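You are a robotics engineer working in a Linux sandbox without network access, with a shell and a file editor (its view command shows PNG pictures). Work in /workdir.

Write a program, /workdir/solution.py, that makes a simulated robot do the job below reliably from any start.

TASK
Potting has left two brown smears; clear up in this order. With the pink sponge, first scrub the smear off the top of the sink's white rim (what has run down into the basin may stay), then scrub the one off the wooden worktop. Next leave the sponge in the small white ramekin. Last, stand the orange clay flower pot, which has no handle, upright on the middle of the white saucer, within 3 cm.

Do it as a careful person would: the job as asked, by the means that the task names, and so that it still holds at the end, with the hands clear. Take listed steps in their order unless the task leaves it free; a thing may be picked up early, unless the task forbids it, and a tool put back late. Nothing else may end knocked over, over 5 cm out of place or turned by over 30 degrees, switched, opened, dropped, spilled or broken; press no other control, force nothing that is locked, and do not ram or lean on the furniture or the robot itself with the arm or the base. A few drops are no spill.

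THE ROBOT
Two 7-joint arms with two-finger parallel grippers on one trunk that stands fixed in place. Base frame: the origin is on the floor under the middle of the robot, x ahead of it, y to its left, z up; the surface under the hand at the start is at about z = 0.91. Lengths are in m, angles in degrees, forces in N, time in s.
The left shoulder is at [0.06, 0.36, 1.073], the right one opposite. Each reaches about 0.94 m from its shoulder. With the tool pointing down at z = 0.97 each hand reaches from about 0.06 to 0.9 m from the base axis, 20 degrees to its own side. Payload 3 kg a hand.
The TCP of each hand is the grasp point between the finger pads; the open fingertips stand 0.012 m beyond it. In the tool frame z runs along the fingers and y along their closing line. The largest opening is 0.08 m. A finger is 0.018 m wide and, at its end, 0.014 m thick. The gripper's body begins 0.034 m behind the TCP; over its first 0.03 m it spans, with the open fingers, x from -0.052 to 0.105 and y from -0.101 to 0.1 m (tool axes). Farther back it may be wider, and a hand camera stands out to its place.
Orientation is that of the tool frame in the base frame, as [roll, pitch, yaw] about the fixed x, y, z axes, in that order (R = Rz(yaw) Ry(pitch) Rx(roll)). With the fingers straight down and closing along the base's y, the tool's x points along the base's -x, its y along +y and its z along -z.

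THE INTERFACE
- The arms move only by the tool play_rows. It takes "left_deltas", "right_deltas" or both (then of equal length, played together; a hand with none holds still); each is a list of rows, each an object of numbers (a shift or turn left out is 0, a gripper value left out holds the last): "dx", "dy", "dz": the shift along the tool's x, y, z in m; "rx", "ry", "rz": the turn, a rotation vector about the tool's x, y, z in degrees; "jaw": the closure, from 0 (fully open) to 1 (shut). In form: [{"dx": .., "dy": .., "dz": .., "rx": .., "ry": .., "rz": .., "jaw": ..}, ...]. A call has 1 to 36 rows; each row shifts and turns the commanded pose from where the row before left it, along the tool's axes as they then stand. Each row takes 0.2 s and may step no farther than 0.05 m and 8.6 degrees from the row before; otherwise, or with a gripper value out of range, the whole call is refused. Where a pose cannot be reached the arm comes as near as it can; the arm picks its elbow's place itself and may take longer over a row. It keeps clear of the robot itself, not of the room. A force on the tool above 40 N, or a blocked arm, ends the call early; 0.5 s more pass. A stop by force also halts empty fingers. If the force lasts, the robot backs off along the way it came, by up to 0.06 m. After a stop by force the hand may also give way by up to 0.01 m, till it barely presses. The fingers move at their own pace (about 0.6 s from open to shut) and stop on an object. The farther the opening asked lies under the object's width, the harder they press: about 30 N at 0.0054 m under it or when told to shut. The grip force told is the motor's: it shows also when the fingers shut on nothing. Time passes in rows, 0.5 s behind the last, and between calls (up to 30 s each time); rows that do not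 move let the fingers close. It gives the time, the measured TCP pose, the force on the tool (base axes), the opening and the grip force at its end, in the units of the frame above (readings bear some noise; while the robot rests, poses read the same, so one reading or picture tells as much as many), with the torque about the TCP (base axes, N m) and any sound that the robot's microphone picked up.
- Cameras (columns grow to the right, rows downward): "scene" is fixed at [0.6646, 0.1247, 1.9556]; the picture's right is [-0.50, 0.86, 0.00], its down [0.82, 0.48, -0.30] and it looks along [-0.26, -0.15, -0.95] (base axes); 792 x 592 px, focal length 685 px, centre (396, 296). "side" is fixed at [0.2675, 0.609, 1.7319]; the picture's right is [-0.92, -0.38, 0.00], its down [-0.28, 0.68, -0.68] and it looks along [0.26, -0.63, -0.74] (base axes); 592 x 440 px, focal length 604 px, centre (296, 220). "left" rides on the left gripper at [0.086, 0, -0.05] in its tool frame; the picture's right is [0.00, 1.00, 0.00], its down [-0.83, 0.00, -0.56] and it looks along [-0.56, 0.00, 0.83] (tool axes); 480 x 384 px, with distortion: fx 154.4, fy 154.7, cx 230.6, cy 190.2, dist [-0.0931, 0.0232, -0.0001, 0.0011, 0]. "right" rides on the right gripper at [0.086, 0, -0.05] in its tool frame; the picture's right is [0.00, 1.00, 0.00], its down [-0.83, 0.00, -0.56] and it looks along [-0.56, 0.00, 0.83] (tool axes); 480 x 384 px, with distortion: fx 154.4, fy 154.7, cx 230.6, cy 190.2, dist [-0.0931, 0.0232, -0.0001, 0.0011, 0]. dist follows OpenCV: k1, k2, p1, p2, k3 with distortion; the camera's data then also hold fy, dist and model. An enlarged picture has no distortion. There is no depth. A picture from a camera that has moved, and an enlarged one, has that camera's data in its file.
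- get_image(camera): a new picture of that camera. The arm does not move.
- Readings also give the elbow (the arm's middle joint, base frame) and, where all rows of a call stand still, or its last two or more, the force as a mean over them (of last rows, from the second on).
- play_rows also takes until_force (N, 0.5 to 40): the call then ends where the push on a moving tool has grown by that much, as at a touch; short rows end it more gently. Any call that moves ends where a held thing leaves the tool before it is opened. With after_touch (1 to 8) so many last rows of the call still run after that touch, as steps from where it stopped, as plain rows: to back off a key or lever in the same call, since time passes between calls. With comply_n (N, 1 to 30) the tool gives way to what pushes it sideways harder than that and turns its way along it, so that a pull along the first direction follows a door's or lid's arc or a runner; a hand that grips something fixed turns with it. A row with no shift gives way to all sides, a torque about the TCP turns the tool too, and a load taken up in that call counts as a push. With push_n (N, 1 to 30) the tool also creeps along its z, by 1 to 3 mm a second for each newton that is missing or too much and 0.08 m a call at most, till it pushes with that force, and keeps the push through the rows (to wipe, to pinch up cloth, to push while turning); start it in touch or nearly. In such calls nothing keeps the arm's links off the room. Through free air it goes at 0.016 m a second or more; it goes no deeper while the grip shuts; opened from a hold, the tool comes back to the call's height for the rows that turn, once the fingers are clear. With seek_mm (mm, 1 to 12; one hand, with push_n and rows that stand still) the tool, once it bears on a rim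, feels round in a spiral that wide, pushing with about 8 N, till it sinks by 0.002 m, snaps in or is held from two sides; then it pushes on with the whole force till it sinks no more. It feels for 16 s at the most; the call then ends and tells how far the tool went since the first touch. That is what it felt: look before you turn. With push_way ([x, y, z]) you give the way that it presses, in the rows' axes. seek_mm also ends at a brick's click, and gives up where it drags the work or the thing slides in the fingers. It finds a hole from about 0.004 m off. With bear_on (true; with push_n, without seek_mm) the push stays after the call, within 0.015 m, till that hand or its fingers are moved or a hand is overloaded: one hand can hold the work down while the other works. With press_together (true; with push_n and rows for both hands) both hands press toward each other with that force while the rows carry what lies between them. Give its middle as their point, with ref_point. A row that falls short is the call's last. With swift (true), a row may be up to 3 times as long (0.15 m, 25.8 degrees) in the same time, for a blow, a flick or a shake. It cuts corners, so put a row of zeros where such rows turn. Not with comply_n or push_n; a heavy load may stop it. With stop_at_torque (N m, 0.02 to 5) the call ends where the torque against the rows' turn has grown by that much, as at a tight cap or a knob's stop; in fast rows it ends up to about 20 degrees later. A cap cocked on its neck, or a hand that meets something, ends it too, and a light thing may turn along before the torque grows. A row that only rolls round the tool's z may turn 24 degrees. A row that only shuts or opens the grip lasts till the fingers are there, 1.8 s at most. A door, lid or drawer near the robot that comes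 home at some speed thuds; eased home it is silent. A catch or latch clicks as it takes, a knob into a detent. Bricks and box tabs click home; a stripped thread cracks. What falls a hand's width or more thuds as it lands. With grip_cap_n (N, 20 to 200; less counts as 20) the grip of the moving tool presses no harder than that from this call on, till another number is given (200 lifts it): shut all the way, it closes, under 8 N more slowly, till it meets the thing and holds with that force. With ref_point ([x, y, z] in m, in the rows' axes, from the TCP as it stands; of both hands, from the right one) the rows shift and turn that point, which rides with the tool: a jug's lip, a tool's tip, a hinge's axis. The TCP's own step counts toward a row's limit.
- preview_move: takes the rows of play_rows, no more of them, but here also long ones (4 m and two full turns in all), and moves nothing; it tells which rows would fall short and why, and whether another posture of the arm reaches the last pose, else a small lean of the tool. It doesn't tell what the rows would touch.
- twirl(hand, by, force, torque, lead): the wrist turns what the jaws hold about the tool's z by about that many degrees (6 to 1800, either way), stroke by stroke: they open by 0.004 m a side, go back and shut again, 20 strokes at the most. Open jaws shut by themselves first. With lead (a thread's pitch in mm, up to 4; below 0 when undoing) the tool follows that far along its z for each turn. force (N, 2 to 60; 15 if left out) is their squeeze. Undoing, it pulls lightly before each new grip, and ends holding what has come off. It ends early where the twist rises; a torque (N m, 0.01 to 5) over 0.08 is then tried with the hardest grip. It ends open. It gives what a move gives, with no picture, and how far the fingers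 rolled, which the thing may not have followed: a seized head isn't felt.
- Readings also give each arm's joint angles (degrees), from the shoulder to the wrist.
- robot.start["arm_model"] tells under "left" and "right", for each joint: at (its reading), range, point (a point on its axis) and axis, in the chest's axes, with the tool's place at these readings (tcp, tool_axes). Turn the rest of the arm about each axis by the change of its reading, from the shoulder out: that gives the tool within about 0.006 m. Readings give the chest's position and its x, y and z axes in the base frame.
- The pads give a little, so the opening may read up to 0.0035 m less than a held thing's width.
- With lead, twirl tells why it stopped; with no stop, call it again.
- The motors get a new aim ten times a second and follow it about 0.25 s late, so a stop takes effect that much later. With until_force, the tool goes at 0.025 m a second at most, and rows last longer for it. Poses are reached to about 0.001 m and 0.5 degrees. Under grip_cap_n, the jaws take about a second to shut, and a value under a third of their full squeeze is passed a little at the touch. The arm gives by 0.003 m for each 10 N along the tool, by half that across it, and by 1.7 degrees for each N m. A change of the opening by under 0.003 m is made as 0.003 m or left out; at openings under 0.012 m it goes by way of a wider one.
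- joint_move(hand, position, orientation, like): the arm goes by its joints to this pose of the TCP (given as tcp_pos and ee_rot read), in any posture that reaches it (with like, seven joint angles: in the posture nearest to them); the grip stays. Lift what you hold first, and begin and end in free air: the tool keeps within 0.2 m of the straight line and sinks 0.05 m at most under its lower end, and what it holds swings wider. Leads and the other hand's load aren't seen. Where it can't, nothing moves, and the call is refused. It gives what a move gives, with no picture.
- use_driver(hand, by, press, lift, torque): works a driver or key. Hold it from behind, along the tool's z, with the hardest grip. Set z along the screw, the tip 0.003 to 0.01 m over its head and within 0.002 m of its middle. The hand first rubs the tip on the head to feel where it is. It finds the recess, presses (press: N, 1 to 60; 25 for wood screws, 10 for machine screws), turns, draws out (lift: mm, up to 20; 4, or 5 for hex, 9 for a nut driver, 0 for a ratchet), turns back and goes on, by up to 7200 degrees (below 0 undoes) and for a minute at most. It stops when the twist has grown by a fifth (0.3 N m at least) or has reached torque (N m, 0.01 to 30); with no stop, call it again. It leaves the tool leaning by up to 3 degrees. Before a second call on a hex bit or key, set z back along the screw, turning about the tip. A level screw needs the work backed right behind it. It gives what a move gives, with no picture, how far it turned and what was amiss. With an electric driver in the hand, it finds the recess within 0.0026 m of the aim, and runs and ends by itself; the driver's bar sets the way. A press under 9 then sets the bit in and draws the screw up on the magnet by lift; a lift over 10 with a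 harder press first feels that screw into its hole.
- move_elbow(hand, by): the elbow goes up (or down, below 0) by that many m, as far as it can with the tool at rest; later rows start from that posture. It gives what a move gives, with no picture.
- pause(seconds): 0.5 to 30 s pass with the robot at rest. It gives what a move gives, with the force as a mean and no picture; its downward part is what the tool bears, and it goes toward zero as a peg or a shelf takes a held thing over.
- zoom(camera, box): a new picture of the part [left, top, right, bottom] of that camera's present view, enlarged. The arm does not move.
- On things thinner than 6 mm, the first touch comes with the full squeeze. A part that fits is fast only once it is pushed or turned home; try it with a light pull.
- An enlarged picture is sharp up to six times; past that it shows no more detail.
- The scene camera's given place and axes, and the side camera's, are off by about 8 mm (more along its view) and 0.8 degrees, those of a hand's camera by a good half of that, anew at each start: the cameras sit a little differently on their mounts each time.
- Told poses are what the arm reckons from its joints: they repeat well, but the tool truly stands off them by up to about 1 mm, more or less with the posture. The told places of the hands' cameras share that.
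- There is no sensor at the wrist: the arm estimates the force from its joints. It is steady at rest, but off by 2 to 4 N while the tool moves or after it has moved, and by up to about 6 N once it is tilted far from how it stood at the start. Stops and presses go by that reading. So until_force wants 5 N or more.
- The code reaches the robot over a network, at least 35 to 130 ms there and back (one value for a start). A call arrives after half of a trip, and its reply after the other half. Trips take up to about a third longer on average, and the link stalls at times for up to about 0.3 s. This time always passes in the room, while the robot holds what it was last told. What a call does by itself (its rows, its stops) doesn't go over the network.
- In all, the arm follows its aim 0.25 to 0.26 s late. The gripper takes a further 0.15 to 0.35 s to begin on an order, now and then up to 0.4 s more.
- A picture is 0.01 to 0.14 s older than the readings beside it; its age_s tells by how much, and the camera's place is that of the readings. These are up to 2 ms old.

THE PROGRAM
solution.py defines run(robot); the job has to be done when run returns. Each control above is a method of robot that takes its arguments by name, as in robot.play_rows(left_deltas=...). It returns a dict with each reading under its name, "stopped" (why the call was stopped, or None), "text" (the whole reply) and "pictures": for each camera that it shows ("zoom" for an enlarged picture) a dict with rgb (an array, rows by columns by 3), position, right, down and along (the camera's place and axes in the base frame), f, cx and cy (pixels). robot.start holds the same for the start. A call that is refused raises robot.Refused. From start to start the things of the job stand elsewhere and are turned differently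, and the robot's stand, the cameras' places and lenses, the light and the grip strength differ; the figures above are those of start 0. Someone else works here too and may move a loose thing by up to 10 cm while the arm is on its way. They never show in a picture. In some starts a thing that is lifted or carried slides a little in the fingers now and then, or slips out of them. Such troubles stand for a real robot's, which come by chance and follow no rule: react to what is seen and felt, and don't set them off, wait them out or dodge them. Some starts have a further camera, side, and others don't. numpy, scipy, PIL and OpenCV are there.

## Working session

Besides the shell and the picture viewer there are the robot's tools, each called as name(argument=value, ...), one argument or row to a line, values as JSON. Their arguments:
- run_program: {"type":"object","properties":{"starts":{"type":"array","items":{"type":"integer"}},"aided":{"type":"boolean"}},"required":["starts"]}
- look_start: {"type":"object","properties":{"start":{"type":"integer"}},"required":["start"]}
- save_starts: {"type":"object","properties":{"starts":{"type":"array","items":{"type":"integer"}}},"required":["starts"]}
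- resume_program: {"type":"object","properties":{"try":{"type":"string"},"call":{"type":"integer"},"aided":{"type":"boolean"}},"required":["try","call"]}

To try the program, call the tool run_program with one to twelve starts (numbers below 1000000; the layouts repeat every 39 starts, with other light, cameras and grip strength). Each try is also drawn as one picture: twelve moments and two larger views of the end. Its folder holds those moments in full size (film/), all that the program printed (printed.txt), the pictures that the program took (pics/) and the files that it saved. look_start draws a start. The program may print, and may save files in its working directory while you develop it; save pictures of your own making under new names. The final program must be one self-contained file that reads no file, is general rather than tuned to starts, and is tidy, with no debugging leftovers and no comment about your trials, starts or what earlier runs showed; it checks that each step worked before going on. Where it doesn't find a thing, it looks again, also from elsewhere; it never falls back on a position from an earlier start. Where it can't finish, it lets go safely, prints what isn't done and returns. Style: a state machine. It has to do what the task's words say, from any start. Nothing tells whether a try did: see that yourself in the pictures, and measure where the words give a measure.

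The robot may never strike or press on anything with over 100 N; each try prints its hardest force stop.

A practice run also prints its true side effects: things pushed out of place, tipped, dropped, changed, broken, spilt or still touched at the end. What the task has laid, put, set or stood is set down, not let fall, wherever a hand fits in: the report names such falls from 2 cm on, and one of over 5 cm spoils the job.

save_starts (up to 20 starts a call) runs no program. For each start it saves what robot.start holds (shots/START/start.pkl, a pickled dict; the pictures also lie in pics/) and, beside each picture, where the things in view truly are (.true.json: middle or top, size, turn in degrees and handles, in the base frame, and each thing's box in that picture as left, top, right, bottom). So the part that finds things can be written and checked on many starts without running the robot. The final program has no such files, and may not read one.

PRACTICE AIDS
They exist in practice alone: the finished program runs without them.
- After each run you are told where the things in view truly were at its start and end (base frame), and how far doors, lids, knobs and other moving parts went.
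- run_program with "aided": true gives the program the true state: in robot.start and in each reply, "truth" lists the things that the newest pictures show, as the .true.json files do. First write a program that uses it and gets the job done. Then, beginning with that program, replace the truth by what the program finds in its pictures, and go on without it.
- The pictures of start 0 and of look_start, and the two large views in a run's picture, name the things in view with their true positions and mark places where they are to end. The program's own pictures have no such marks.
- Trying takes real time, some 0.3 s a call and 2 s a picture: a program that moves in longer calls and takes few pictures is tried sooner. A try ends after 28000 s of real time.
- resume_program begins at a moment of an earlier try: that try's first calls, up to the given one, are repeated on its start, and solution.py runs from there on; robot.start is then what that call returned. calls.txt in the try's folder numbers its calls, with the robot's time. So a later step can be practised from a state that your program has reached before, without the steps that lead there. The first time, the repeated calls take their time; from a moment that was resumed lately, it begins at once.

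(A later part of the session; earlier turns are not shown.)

run_program(
  starts=[12,15,16,18,19,22,25,27],
  aided=true,
)

```text
start 12: the program ran to its end; ended at 94 s after 58 calls; force stops 0; side effects: sponge is still touched; picture: runs/026_start12/film.png
truly, at the start (base frame, m): pink sponge middle [0.43, -0.07, 0.923]; ramekin middle [0.619, -0.064, 0.933], turned -173.0 degrees; flower pot middle [0.557, -0.194, 0.95], turned 166.0 degrees; saucer middle [0.823, -0.103, 0.92], turned 108.0 degrees; kettle lid middle [0.655, -0.387, 1.125], turned to -0.0 degrees (shut 0.0, open 82.0); tap spout middle [0.762, 0.295, 1.175], turned to 0.0 degrees (shut -50.0, open 50.0); kettle middle [0.645, -0.413, 1.024], turned -110.0 degrees; kettle switch middle [0.546, -0.402, 0.948], turned to 0.0 degrees (shut 0.0, open 14.0); cold tap middle [0.83, 0.224, 0.97], turned to 0.0 degrees (shut 0.0, open 90.0); kettle base middle [0.656, -0.383, 0.921], turned -110.0 degrees; sink plug middle [0.83, 0.07, 0.947], turned -90.0 degrees; kettle plug middle [0.871, -0.5, 1.114], turned -90.0 degrees; red mug middle [0.406, -0.447, 0.956], turned -70.0 degrees; long spoon middle [0.41, -0.33, 0.913], turned -82.0 degrees; fox planter middle [0.943, 0.037, 1.068], turned -90.0 degrees; vinegar cruet middle [0.963, 0.17, 1.085], turned -90.0 degrees
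truly, at the end (base frame, m): pink sponge middle [0.457, -0.029, 0.962]; ramekin middle [0.619, -0.064, 0.933], turned -173.0 degrees; flower pot middle [0.656, -0.198, 0.95], turned 162.0 degrees; saucer middle [0.823, -0.103, 0.92], turned 108.0 degrees; long spoon middle [0.41, -0.33, 0.913], turned -82.0 degrees; kettle switch middle [0.546, -0.402, 0.948], turned to 0.0 degrees (shut 0.0, open 14.0); sink plug middle [0.83, 0.07, 0.947], turned -90.0 degrees; kettle base middle [0.656, -0.383, 0.921], turned -110.0 degrees; red mug middle [0.406, -0.447, 0.956], turned -70.0 degrees; kettle middle [0.645, -0.413, 1.024], turned -110.0 degrees; kettle lid middle [0.655, -0.387, 1.125], turned to -0.0 degrees (shut 0.0, open 82.0)
truly, parts that move: kettle lid turns from 0 (shut) to 82 (open) degrees: -0 at the start, -0 to -0 on the way, -0 at the end; tap spout turns from -50 (shut) to 50 (open) degrees: 0 at the start, 0 to 0 on the way, 0 at the end; kettle switch turns from 0 (shut) to 14 (open) degrees: 0 at the start, 0 to 0 on the way, 0 at the end; cold tap turns from 0 (shut) to 90 (open) degrees: 0 at the start, 0 to 0 on the way, 0 at the end; kettle socket switch turns from -9 (shut) to 9 (open) degrees: 9 at the start, 9 to 9 on the way, 9 at the end; salad spinner lid turns from 0 (shut) to 100 (open) degrees: -0 at the start, -0 to -0 on the way, -0 at the end
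CLEAR_THE_WAY
SURVEY
TAKE_SPONGE
  setback: the flower pot has left its place
RECOVER
FIND_AGAIN
TAKE_SPONGE
SCRUB_RIM

start 15: the program ran to its end; ended at 82 s after 44 calls; force stops 0; side effects: sponge is still touched; picture: runs/026_start15/film.png
truly, at the start (base frame, m): pink sponge middle [0.38, -0.07, 0.923]; ramekin middle [0.598, -0.088, 0.933], turned -111.0 degrees; flower pot middle [0.412, -0.243, 0.95], turned -172.0 degrees; saucer middle [0.766, -0.111, 0.92], turned -55.0 degrees; tap spout middle [0.712, 0.295, 1.175], turned to 0.0 degrees (shut -50.0, open 50.0); kettle lid middle [0.605, -0.387, 1.125], turned to -0.0 degrees (shut 0.0, open 82.0); cold tap middle [0.78, 0.224, 0.97], turned to 0.0 degrees (shut 0.0, open 90.0); kettle middle [0.595, -0.413, 1.024], turned -110.0 degrees; kettle switch middle [0.496, -0.402, 0.948], turned to 0.0 degrees (shut 0.0, open 14.0); red mug middle [0.356, -0.448, 0.956], turned -70.0 degrees; sink plug middle [0.78, 0.07, 0.947], turned -90.0 degrees; long spoon middle [0.36, -0.33, 0.913], turned -82.0 degrees; fox planter middle [0.893, 0.037, 1.068], turned -90.0 degrees; vinegar cruet middle [0.913, 0.17, 1.085], turned -90.0 degrees; hot tap middle [0.78, 0.366, 0.97], turned to 0.0 degrees (shut 0.0, open 90.0); kettle base middle [0.606, -0.383, 0.921], turned -110.0 degrees
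truly, at the end (base frame, m): pink sponge middle [0.408, -0.029, 0.964]; ramekin middle [0.598, -0.088, 0.933], turned -111.0 degrees; flower pot middle [0.412, -0.243, 0.95], turned -172.0 degrees; saucer middle [0.766, -0.111, 0.92], turned -55.0 degrees; long spoon middle [0.36, -0.33, 0.913], turned -82.0 degrees; kettle switch middle [0.496, -0.402, 0.948], turned to 0.0 degrees (shut 0.0, open 14.0); sink plug middle [0.78, 0.07, 0.947], turned -90.0 degrees; kettle base middle [0.606, -0.383, 0.921], turned -110.0 degrees; red mug middle [0.356, -0.448, 0.956], turned -70.0 degrees; kettle middle [0.595, -0.413, 1.024], turned -110.0 degrees; kettle lid middle [0.605, -0.387, 1.125], turned to -0.0 degrees (shut 0.0, open 82.0); tap spout middle [0.712, 0.295, 1.175], turned to 0.0 degrees (shut -50.0, open 50.0)
truly, parts that move: tap spout turns from -50 (shut) to 50 (open) degrees: 0 at the start, 0 to 0 on the way, 0 at the end; kettle lid turns from 0 (shut) to 82 (open) degrees: -0 at the start, -0 to -0 on the way, -0 at the end; cold tap turns from 0 (shut) to 90 (open) degrees: 0 at the start, 0 to 0 on the way, 0 at the end; kettle switch turns from 0 (shut) to 14 (open) degrees: 0 at the start, 0 to 0 on the way, 0 at the end; hot tap turns from 0 (shut) to 90 (open) degrees: 0 at the start, 0 to 0 on the way, 0 at the end; salad spinner lid turns from 0 (shut) to 100 (open) degrees: -0 at the start, -0 to -0 on the way, -0 at the end
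CLEAR_THE_WAY
SURVEY
TAKE_SPONGE
SCRUB_RIM

start 16: the program ran to its end; ended at 75 s after 41 calls; force stops 0; side effects: sponge is still touched; picture: runs/026_start16/film.png
truly, at the start (base frame, m): pink sponge middle [0.53, -0.07, 0.923]; ramekin middle [0.668, -0.051, 0.933], turned 147.0 degrees; flower pot middle [0.648, -0.194, 0.95], turned -167.0 degrees; saucer middle [0.83, -0.096, 0.92], turned -156.0 degrees; kettle lid middle [0.755, -0.387, 1.125], turned to -0.0 degrees (shut 0.0, open 82.0); long spoon middle [0.51, -0.33, 0.913], turned -82.0 degrees; kettle switch middle [0.646, -0.402, 0.948], turned to 0.0 degrees (shut 0.0, open 14.0); red mug middle [0.506, -0.447, 0.956], turned -70.0 degrees; kettle middle [0.745, -0.413, 1.024], turned -110.0 degrees; kettle base middle [0.756, -0.383, 0.921], turned -110.0 degrees; salad spinner lid middle [0.539, -0.69, 1.051], turned to -0.0 degrees (shut 0.0, open 100.0); tap spout middle [0.862, 0.295, 1.175], turned to 0.0 degrees (shut -50.0, open 50.0)
truly, at the end (base frame, m): pink sponge middle [0.558, -0.031, 0.964]; ramekin middle [0.668, -0.051, 0.933], turned 147.0 degrees; flower pot middle [0.648, -0.194, 0.95], turned -167.0 degrees; saucer middle [0.83, -0.096, 0.92], turned -156.0 degrees; long spoon middle [0.51, -0.33, 0.913], turned -82.0 degrees; kettle switch middle [0.646, -0.402, 0.948], turned to 0.0 degrees (shut 0.0, open 14.0); sink plug middle [0.93, 0.07, 0.947], turned -90.0 degrees; kettle base middle [0.756, -0.383, 0.921], turned -110.0 degrees; red mug middle [0.506, -0.447, 0.956], turned -70.0 degrees; kettle middle [0.745, -0.413, 1.024], turned -110.0 degrees; kettle lid middle [0.755, -0.387, 1.125], turned to -0.0 degrees (shut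 0.0, open 82.0)
truly, parts that move: kettle lid turns from 0 (shut) to 82 (open) degrees: -0 at the start, -0 to -0 on the way, -0 at the end; kettle switch turns from 0 (shut) to 14 (open) degrees: 0 at the start, 0 to 0 on the way, 0 at the end; salad spinner lid turns from 0 (shut) to 100 (open) degrees: -0 at the start, -0 to -0 on the way, -0 at the end; tap spout turns from -50 (shut) to 50 (open) degrees: 0 at the start, 0 to 0 on the way, 0 at the end; cold tap turns from 0 (shut) to 90 (open) degrees: 0 at the start, 0 to 0 on the way, 0 at the end
CLEAR_THE_WAY
SURVEY
TAKE_SPONGE
SCRUB_RIM

start 18: the program ran to its end; ended at 73 s after 42 calls; force stops 0; side effects: sponge is still touched; picture: runs/026_start18/film.png
truly, at the start (base frame, m): pink sponge middle [0.38, -0.02, 0.923]; ramekin middle [0.486, -0.045, 0.933], turned 94.0 degrees; flower pot middle [0.48, -0.17, 0.95], turned -90.0 degrees; saucer middle [0.742, -0.078, 0.92], turned -21.0 degrees; kettle lid middle [0.605, -0.337, 1.125], turned to -0.0 degrees (shut 0.0, open 82.0); kettle middle [0.595, -0.363, 1.024], turned -110.0 degrees; kettle switch middle [0.496, -0.352, 0.948], turned to 0.0 degrees (shut 0.0, open 14.0); tap spout middle [0.712, 0.345, 1.175], turned to 0.0 degrees (shut -50.0, open 50.0); kettle base middle [0.606, -0.333, 0.921], turned -110.0 degrees; red mug middle [0.356, -0.397, 0.956], turned -70.0 degrees; long spoon middle [0.36, -0.28, 0.913], turned -82.0 degrees; sink plug middle [0.78, 0.12, 0.947], turned -90.0 degrees; kettle plug middle [0.821, -0.45, 1.114], turned -90.0 degrees; cold tap middle [0.78, 0.274, 0.97], turned to 0.0 degrees (shut 0.0, open 90.0); kettle socket switch middle [0.829, -0.476, 1.149], turned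 to 9.0 degrees (shut -9.0, open 9.0); fox planter middle [0.893, 0.087, 1.068], turned -90.0 degrees
truly, at the end (base frame, m): pink sponge middle [0.406, 0.02, 0.963]; ramekin middle [0.486, -0.045, 0.933], turned 94.0 degrees; flower pot middle [0.48, -0.17, 0.95], turned -90.0 degrees; saucer middle [0.742, -0.078, 0.92], turned -21.0 degrees; long spoon middle [0.36, -0.28, 0.913], turned -82.0 degrees; kettle switch middle [0.496, -0.352, 0.948], turned to 0.0 degrees (shut 0.0, open 14.0); sink plug middle [0.78, 0.12, 0.947], turned -90.0 degrees; kettle base middle [0.606, -0.333, 0.921], turned -110.0 degrees; red mug middle [0.356, -0.397, 0.956], turned -70.0 degrees; kettle middle [0.595, -0.363, 1.024], turned -110.0 degrees; tap spout middle [0.712, 0.345, 1.175], turned to 0.0 degrees (shut -50.0, open 50.0); kettle lid middle [0.605, -0.337, 1.125], turned to -0.0 degrees (shut 0.0, open 82.0)
truly, parts that move: kettle lid turns from 0 (shut) to 82 (open) degrees: -0 at the start, -0 to -0 on the way, -0 at the end; kettle switch turns from 0 (shut) to 14 (open) degrees: 0 at the start, 0 to 0 on the way, 0 at the end; tap spout turns from -50 (shut) to 50 (open) degrees: 0 at the start, 0 to 0 on the way, 0 at the end; cold tap turns from 0 (shut) to 90 (open) degrees: 0 at the start, 0 to 0 on the way, 0 at the end; kettle socket switch turns from -9 (shut) to 9 (open) degrees: 9 at the start, 9 to 9 on the way, 9 at the end; salad spinner lid turns from 0 (shut) to 100 (open) degrees: -0 at the start, -0 to -0 on the way, -0 at the end
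CLEAR_THE_WAY
SURVEY
TAKE_SPONGE
SCRUB_RIM

start 19: the program ran to its end; ended at 78 s after 40 calls; force stops 0; side effects: sponge is still touched; picture: runs/026_start19/film.png
truly, at the start (base frame, m): pink sponge middle [0.38, -0.07, 0.923]; ramekin middle [0.521, -0.041, 0.933], turned 88.0 degrees; flower pot middle [0.495, -0.172, 0.95], turned 89.0 degrees; saucer middle [0.758, -0.082, 0.92], turned 118.0 degrees; kettle lid middle [0.605, -0.387, 1.125], turned to -0.0 degrees (shut 0.0, open 82.0); kettle middle [0.595, -0.413, 1.024], turned -110.0 degrees; kettle switch middle [0.496, -0.402, 0.948], turned to 0.0 degrees (shut 0.0, open 14.0); kettle plug middle [0.821, -0.5, 1.114], turned -90.0 degrees; kettle socket switch middle [0.829, -0.526, 1.149], turned to 9.0 degrees (shut -9.0, open 9.0); tap spout middle [0.712, 0.295, 1.175], turned to 0.0 degrees (shut -50.0, open 50.0); kettle base middle [0.606, -0.383, 0.921], turned -110.0 degrees; red mug middle [0.356, -0.447, 0.956], turned -70.0 degrees; kettle cord middle [0.787, -0.481, 0.963]; sugar canister lid middle [0.74, -0.66, 1.055], turned -90.0 degrees; salad spinner lid middle [0.389, -0.69, 1.051], turned to -0.0 degrees (shut 0.0, open 100.0); long spoon middle [0.36, -0.33, 0.913], turned -82.0 degrees
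truly, at the end (base frame, m): pink sponge middle [0.405, -0.032, 0.965]; ramekin middle [0.521, -0.041, 0.933], turned 88.0 degrees; flower pot middle [0.495, -0.172, 0.95], turned 89.0 degrees; saucer middle [0.758, -0.082, 0.92], turned 118.0 degrees; long spoon middle [0.36, -0.33, 0.913], turned -82.0 degrees; kettle switch middle [0.496, -0.402, 0.948], turned to 0.0 degrees (shut 0.0, open 14.0); sink plug middle [0.78, 0.07, 0.947], turned -90.0 degrees; red mug middle [0.356, -0.447, 0.956], turned -70.0 degrees; kettle base middle [0.606, -0.383, 0.921], turned -110.0 degrees; kettle middle [0.595, -0.413, 1.024], turned -110.0 degrees; kettle lid middle [0.605, -0.387, 1.125], turned to -0.0 degrees (shut 0.0, open 82.0); tap spout middle [0.712, 0.295, 1.175], turned to 0.0 degrees (shut -50.0, open 50.0)
truly, parts that move: kettle lid turns from 0 (shut) to 82 (open) degrees: -0 at the start, -0 to -0 on the way, -0 at the end; kettle switch turns from 0 (shut) to 14 (open) degrees: 0 at the start, 0 to 0 on the way, 0 at the end; kettle socket switch turns from -9 (shut) to 9 (open) degrees: 9 at the start, 9 to 9 on the way, 9 at the end; tap spout turns from -50 (shut) to 50 (open) degrees: 0 at the start, 0 to 0 on the way, 0 at the end; salad spinner lid turns from 0 (shut) to 100 (open) degrees: -0 at the start, -0 to -0 on the way, -0 at the end; cold tap turns from 0 (shut) to 90 (open) degrees: 0 at the start, 0 to 0 on the way, 0 at the end
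CLEAR_THE_WAY
SURVEY
TAKE_SPONGE
SCRUB_RIM

start 22: the program ran to its end; ended at 71 s after 41 calls; force stops 0; side effects: sponge is still touched; picture: runs/026_start22/film.png
truly, at the start (base frame, m): pink sponge middle [0.38, -0.02, 0.923]; ramekin middle [0.518, -0.012, 0.933], turned -74.0 degrees; flower pot middle [0.439, -0.147, 0.95], turned -169.0 degrees; saucer middle [0.727, -0.064, 0.92], turned 141.0 degrees; kettle lid middle [0.605, -0.337, 1.125], turned to -0.0 degrees (shut 0.0, open 82.0); kettle middle [0.595, -0.363, 1.024], turned -110.0 degrees; kettle switch middle [0.496, -0.352, 0.948], turned to 0.0 degrees (shut 0.0, open 14.0); red mug middle [0.356, -0.398, 0.956], turned -70.0 degrees; long spoon middle [0.36, -0.28, 0.913], turned -82.0 degrees; tap spout middle [0.712, 0.345, 1.175], turned to 0.0 degrees (shut -50.0, open 50.0); kettle base middle [0.606, -0.333, 0.921], turned -110.0 degrees; kettle plug middle [0.821, -0.45, 1.114], turned -90.0 degrees; sink plug middle [0.78, 0.12, 0.947], turned -90.0 degrees; salad spinner lid middle [0.388, -0.64, 1.051], turned to -0.0 degrees (shut 0.0, open 100.0); cold tap middle [0.78, 0.274, 0.97], turned to 0.0 degrees (shut 0.0, open 90.0); fox planter middle [0.893, 0.087, 1.068], turned -90.0 degrees
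truly, at the end (base frame, m): pink sponge middle [0.406, 0.02, 0.964]; ramekin middle [0.518, -0.012, 0.933], turned -74.0 degrees; flower pot middle [0.439, -0.147, 0.95], turned -169.0 degrees; saucer middle [0.727, -0.064, 0.92], turned 141.0 degrees; long spoon middle [0.36, -0.28, 0.913], turned -82.0 degrees; kettle switch middle [0.496, -0.352, 0.948], turned to 0.0 degrees (shut 0.0, open 14.0); sink plug middle [0.78, 0.12, 0.947], turned -90.0 degrees; red mug middle [0.356, -0.398, 0.956], turned -70.0 degrees; kettle base middle [0.606, -0.333, 0.921], turned -110.0 degrees; kettle middle [0.595, -0.363, 1.024], turned -110.0 degrees; tap spout middle [0.712, 0.345, 1.175], turned to 0.0 degrees (shut -50.0, open 50.0); kettle lid middle [0.605, -0.337, 1.125], turned to -0.0 degrees (shut 0.0, open 82.0)
truly, parts that move: kettle lid turns from 0 (shut) to 82 (open) degrees: -0 at the start, -0 to -0 on the way, -0 at the end; kettle switch turns from 0 (shut) to 14 (open) degrees: 0 at the start, 0 to 0 on the way, 0 at the end; tap spout turns from -50 (shut) to 50 (open) degrees: 0 at the start, 0 to 0 on the way, 0 at the end; salad spinner lid turns from 0 (shut) to 100 (open) degrees: -0 at the start, -0 to -0 on the way, -0 at the end; cold tap turns from 0 (shut) to 90 (open) degrees: 0 at the start, 0 to 0 on the way, 0 at the end; kettle socket switch turns from -9 (shut) to 9 (open) degrees: 9 at the start, 9 to 9 on the way, 9 at the end; salad spinner basket turns from 0 (shut) to 360 (open) degrees: -0 at the start, -0 to -0 on the way, -0 at the end
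CLEAR_THE_WAY
SURVEY
TAKE_SPONGE
SCRUB_RIM

start 25: the program ran to its end; ended at 74 s after 43 calls; force stops 0; side effects: sponge is still touched; picture: runs/026_start25/film.png
truly, at the start (base frame, m): pink sponge middle [0.43, -0.07, 0.923]; ramekin middle [0.531, -0.06, 0.933], turned 164.0 degrees; flower pot middle [0.463, -0.232, 0.95], turned -95.0 degrees; saucer middle [0.736, -0.116, 0.92], turned 17.0 degrees; kettle lid middle [0.655, -0.387, 1.125], turned to -0.0 degrees (shut 0.0, open 82.0); kettle switch middle [0.546, -0.402, 0.948], turned to 0.0 degrees (shut 0.0, open 14.0); kettle middle [0.645, -0.413, 1.024], turned -110.0 degrees; red mug middle [0.406, -0.447, 0.956], turned -70.0 degrees; long spoon middle [0.41, -0.33, 0.913], turned -82.0 degrees; tap spout middle [0.762, 0.295, 1.175], turned to 0.0 degrees (shut -50.0, open 50.0); kettle base middle [0.656, -0.383, 0.921], turned -110.0 degrees; salad spinner lid middle [0.439, -0.69, 1.051], turned to -0.0 degrees (shut 0.0, open 100.0); sink plug middle [0.83, 0.07, 0.947], turned -90.0 degrees; cold tap middle [0.83, 0.224, 0.97], turned to 0.0 degrees (shut 0.0, open 90.0); fox planter middle [0.943, 0.037, 1.068], turned -90.0 degrees; kettle plug middle [0.871, -0.5, 1.114], turned -90.0 degrees
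truly, at the end (base frame, m): pink sponge middle [0.458, -0.029, 0.982]; ramekin middle [0.531, -0.06, 0.933], turned 164.0 degrees; flower pot middle [0.463, -0.232, 0.95], turned -95.0 degrees; saucer middle [0.736, -0.116, 0.92], turned 17.0 degrees; long spoon middle [0.41, -0.33, 0.913], turned -82.0 degrees; kettle switch middle [0.546, -0.402, 0.948], turned to 0.0 degrees (shut 0.0, open 14.0); sink plug middle [0.83, 0.07, 0.947], turned -90.0 degrees; red mug middle [0.406, -0.447, 0.956], turned -70.0 degrees; kettle base middle [0.656, -0.383, 0.921], turned -110.0 degrees; kettle middle [0.645, -0.413, 1.024], turned -110.0 degrees; kettle lid middle [0.655, -0.387, 1.125], turned to -0.0 degrees (shut 0.0, open 82.0)
truly, parts that move: kettle lid turns from 0 (shut) to 82 (open) degrees: -0 at the start, -0 to -0 on the way, -0 at the end; kettle switch turns from 0 (shut) to 14 (open) degrees: 0 at the start, 0 to 0 on the way, 0 at the end; tap spout turns from -50 (shut) to 50 (open) degrees: 0 at the start, 0 to 0 on the way, 0 at the end; salad spinner lid turns from 0 (shut) to 100 (open) degrees: -0 at the start, -0 to -0 on the way, -0 at the end; cold tap turns from 0 (shut) to 90 (open) degrees: 0 at the start, 0 to 0 on the way, 0 at the end; salad spinner basket turns from 0 (shut) to 360 (open) degrees: -0 at the start, -0 to -0 on the way, -0 at the end; kettle socket switch turns from -9 (shut) to 9 (open) degrees: 9 at the start, 9 to 9 on the way, 9 at the end
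CLEAR_THE_WAY
SURVEY
TAKE_SPONGE
SCRUB_RIM

start 27: the program ran to its end; ended at 75 s after 41 calls; force stops 0; side effects: sponge is still touched; picture: runs/026_start27/film.png
truly, at the start (base frame, m): pink sponge middle [0.43, -0.07, 0.923]; ramekin middle [0.54, -0.042, 0.933], turned -20.0 degrees; flower pot middle [0.477, -0.201, 0.95], turned -14.0 degrees; saucer middle [0.756, -0.073, 0.92], turned -96.0 degrees; kettle lid middle [0.655, -0.387, 1.125], turned to -0.0 degrees (shut 0.0, open 82.0); kettle middle [0.645, -0.413, 1.024], turned -110.0 degrees; kettle switch middle [0.546, -0.402, 0.948], turned to 0.0 degrees (shut 0.0, open 14.0); tap spout middle [0.762, 0.295, 1.175], turned to 0.0 degrees (shut -50.0, open 50.0); kettle base middle [0.656, -0.383, 0.921], turned -110.0 degrees; red mug middle [0.406, -0.447, 0.956], turned -70.0 degrees; sink plug middle [0.83, 0.07, 0.947], turned -90.0 degrees; cold tap middle [0.83, 0.224, 0.97], turned to 0.0 degrees (shut 0.0, open 90.0); long spoon middle [0.41, -0.33, 0.913], turned -82.0 degrees; kettle plug middle [0.871, -0.5, 1.114], turned -90.0 degrees; kettle socket switch middle [0.879, -0.526, 1.149], turned to 9.0 degrees (shut -9.0, open 9.0); fox planter middle [0.943, 0.037, 1.068], turned -90.0 degrees
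truly, at the end (base frame, m): pink sponge middle [0.458, -0.032, 0.982]; ramekin middle [0.54, -0.042, 0.933], turned -20.0 degrees; flower pot middle [0.477, -0.201, 0.95], turned -14.0 degrees; saucer middle [0.756, -0.073, 0.92], turned -96.0 degrees; long spoon middle [0.41, -0.33, 0.913], turned -82.0 degrees; kettle switch middle [0.546, -0.402, 0.948], turned to 0.0 degrees (shut 0.0, open 14.0); sink plug middle [0.83, 0.07, 0.947], turned -90.0 degrees; red mug middle [0.406, -0.447, 0.956], turned -70.0 degrees; kettle base middle [0.656, -0.383, 0.921], turned -110.0 degrees; kettle middle [0.645, -0.413, 1.024], turned -110.0 degrees; kettle lid middle [0.655, -0.387, 1.125], turned to -0.0 degrees (shut 0.0, open 82.0)
truly, parts that move: kettle lid turns from 0 (shut) to 82 (open) degrees: -0 at the start, -0 to -0 on the way, -0 at the end; kettle switch turns from 0 (shut) to 14 (open) degrees: 0 at the start, 0 to 0 on the way, 0 at the end; tap spout turns from -50 (shut) to 50 (open) degrees: 0 at the start, 0 to 0 on the way, 0 at the end; cold tap turns from 0 (shut) to 90 (open) degrees: 0 at the start, 0 to 0 on the way, 0 at the end; kettle socket switch turns from -9 (shut) to 9 (open) degrees: 9 at the start, 9 to 9 on the way, 9 at the end; salad spinner lid turns from 0 (shut) to 100 (open) degrees: -0 at the start, -0 to -0 on the way, -0 at the end; salad spinner basket turns from 0 (shut) to 360 (open) degrees: -0 at the start, -0 to -0 on the way, -0 at the end
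CLEAR_THE_WAY
SURVEY
TAKE_SPONGE
SCRUB_RIM
```

```bash
cd /workdir && cp dev/final_025.py solution.py && md5sum solution.py && ls runs/026_start*/foot_* && python3 - <<'E'
import glob,cv2,numpy as np
fs=sorted(glob.glob('runs/026_start*/foot_*.png')); ims=[]
for f in fs:
    im=cv2.imread(f); cv2.putText(im,f.split('start')[1][:2],(3,36),0,0.5,(0,255,0),1); ims.append(im)
while len(ims)%5: ims.append(np.zeros_like(ims[0]))
cv2.imwrite('view/v.png',np.vstack([np.hstack(ims[i:i+5]) for i in range(0,len(ims),5)]))
E
```

```text
34793d5a7faf4c32eaa210ba78bd5bb9  solution.py
runs/026_start12/foot_dab.png
runs/026_start12/foot_dab0.png
runs/026_start15/foot_dab.png
runs/026_start15/foot_dab0.png
runs/026_start16/foot_slow.png
runs/026_start18/foot_slow.png
runs/026_start19/foot_dwell.png
runs/026_start22/foot_dwell.png
runs/026_start25/foot_end.png
runs/026_start27/foot_end.png
```

View /workdir/view/v.png

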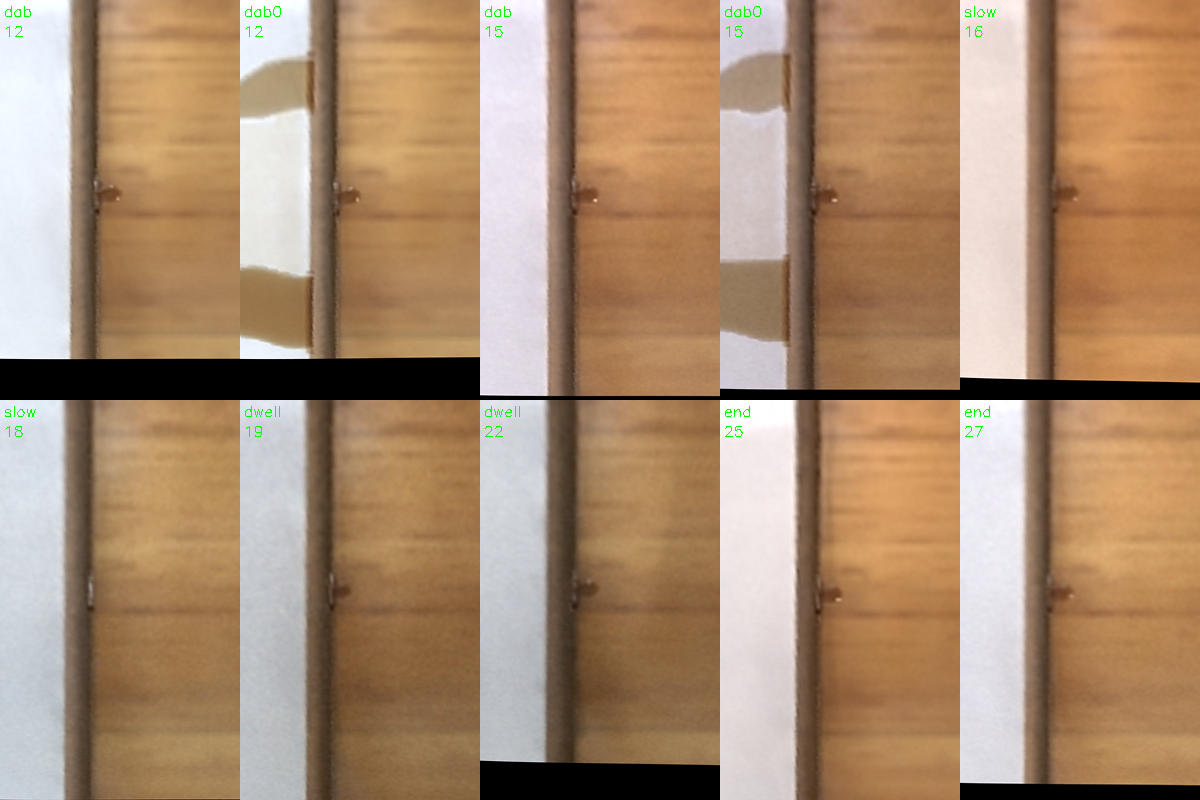

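```bash
cd /workdir; cmp solution.py runs/025_start88/solution.py && echo "identical to the file of run 025"
```

```text
identical to the file of run 025
```

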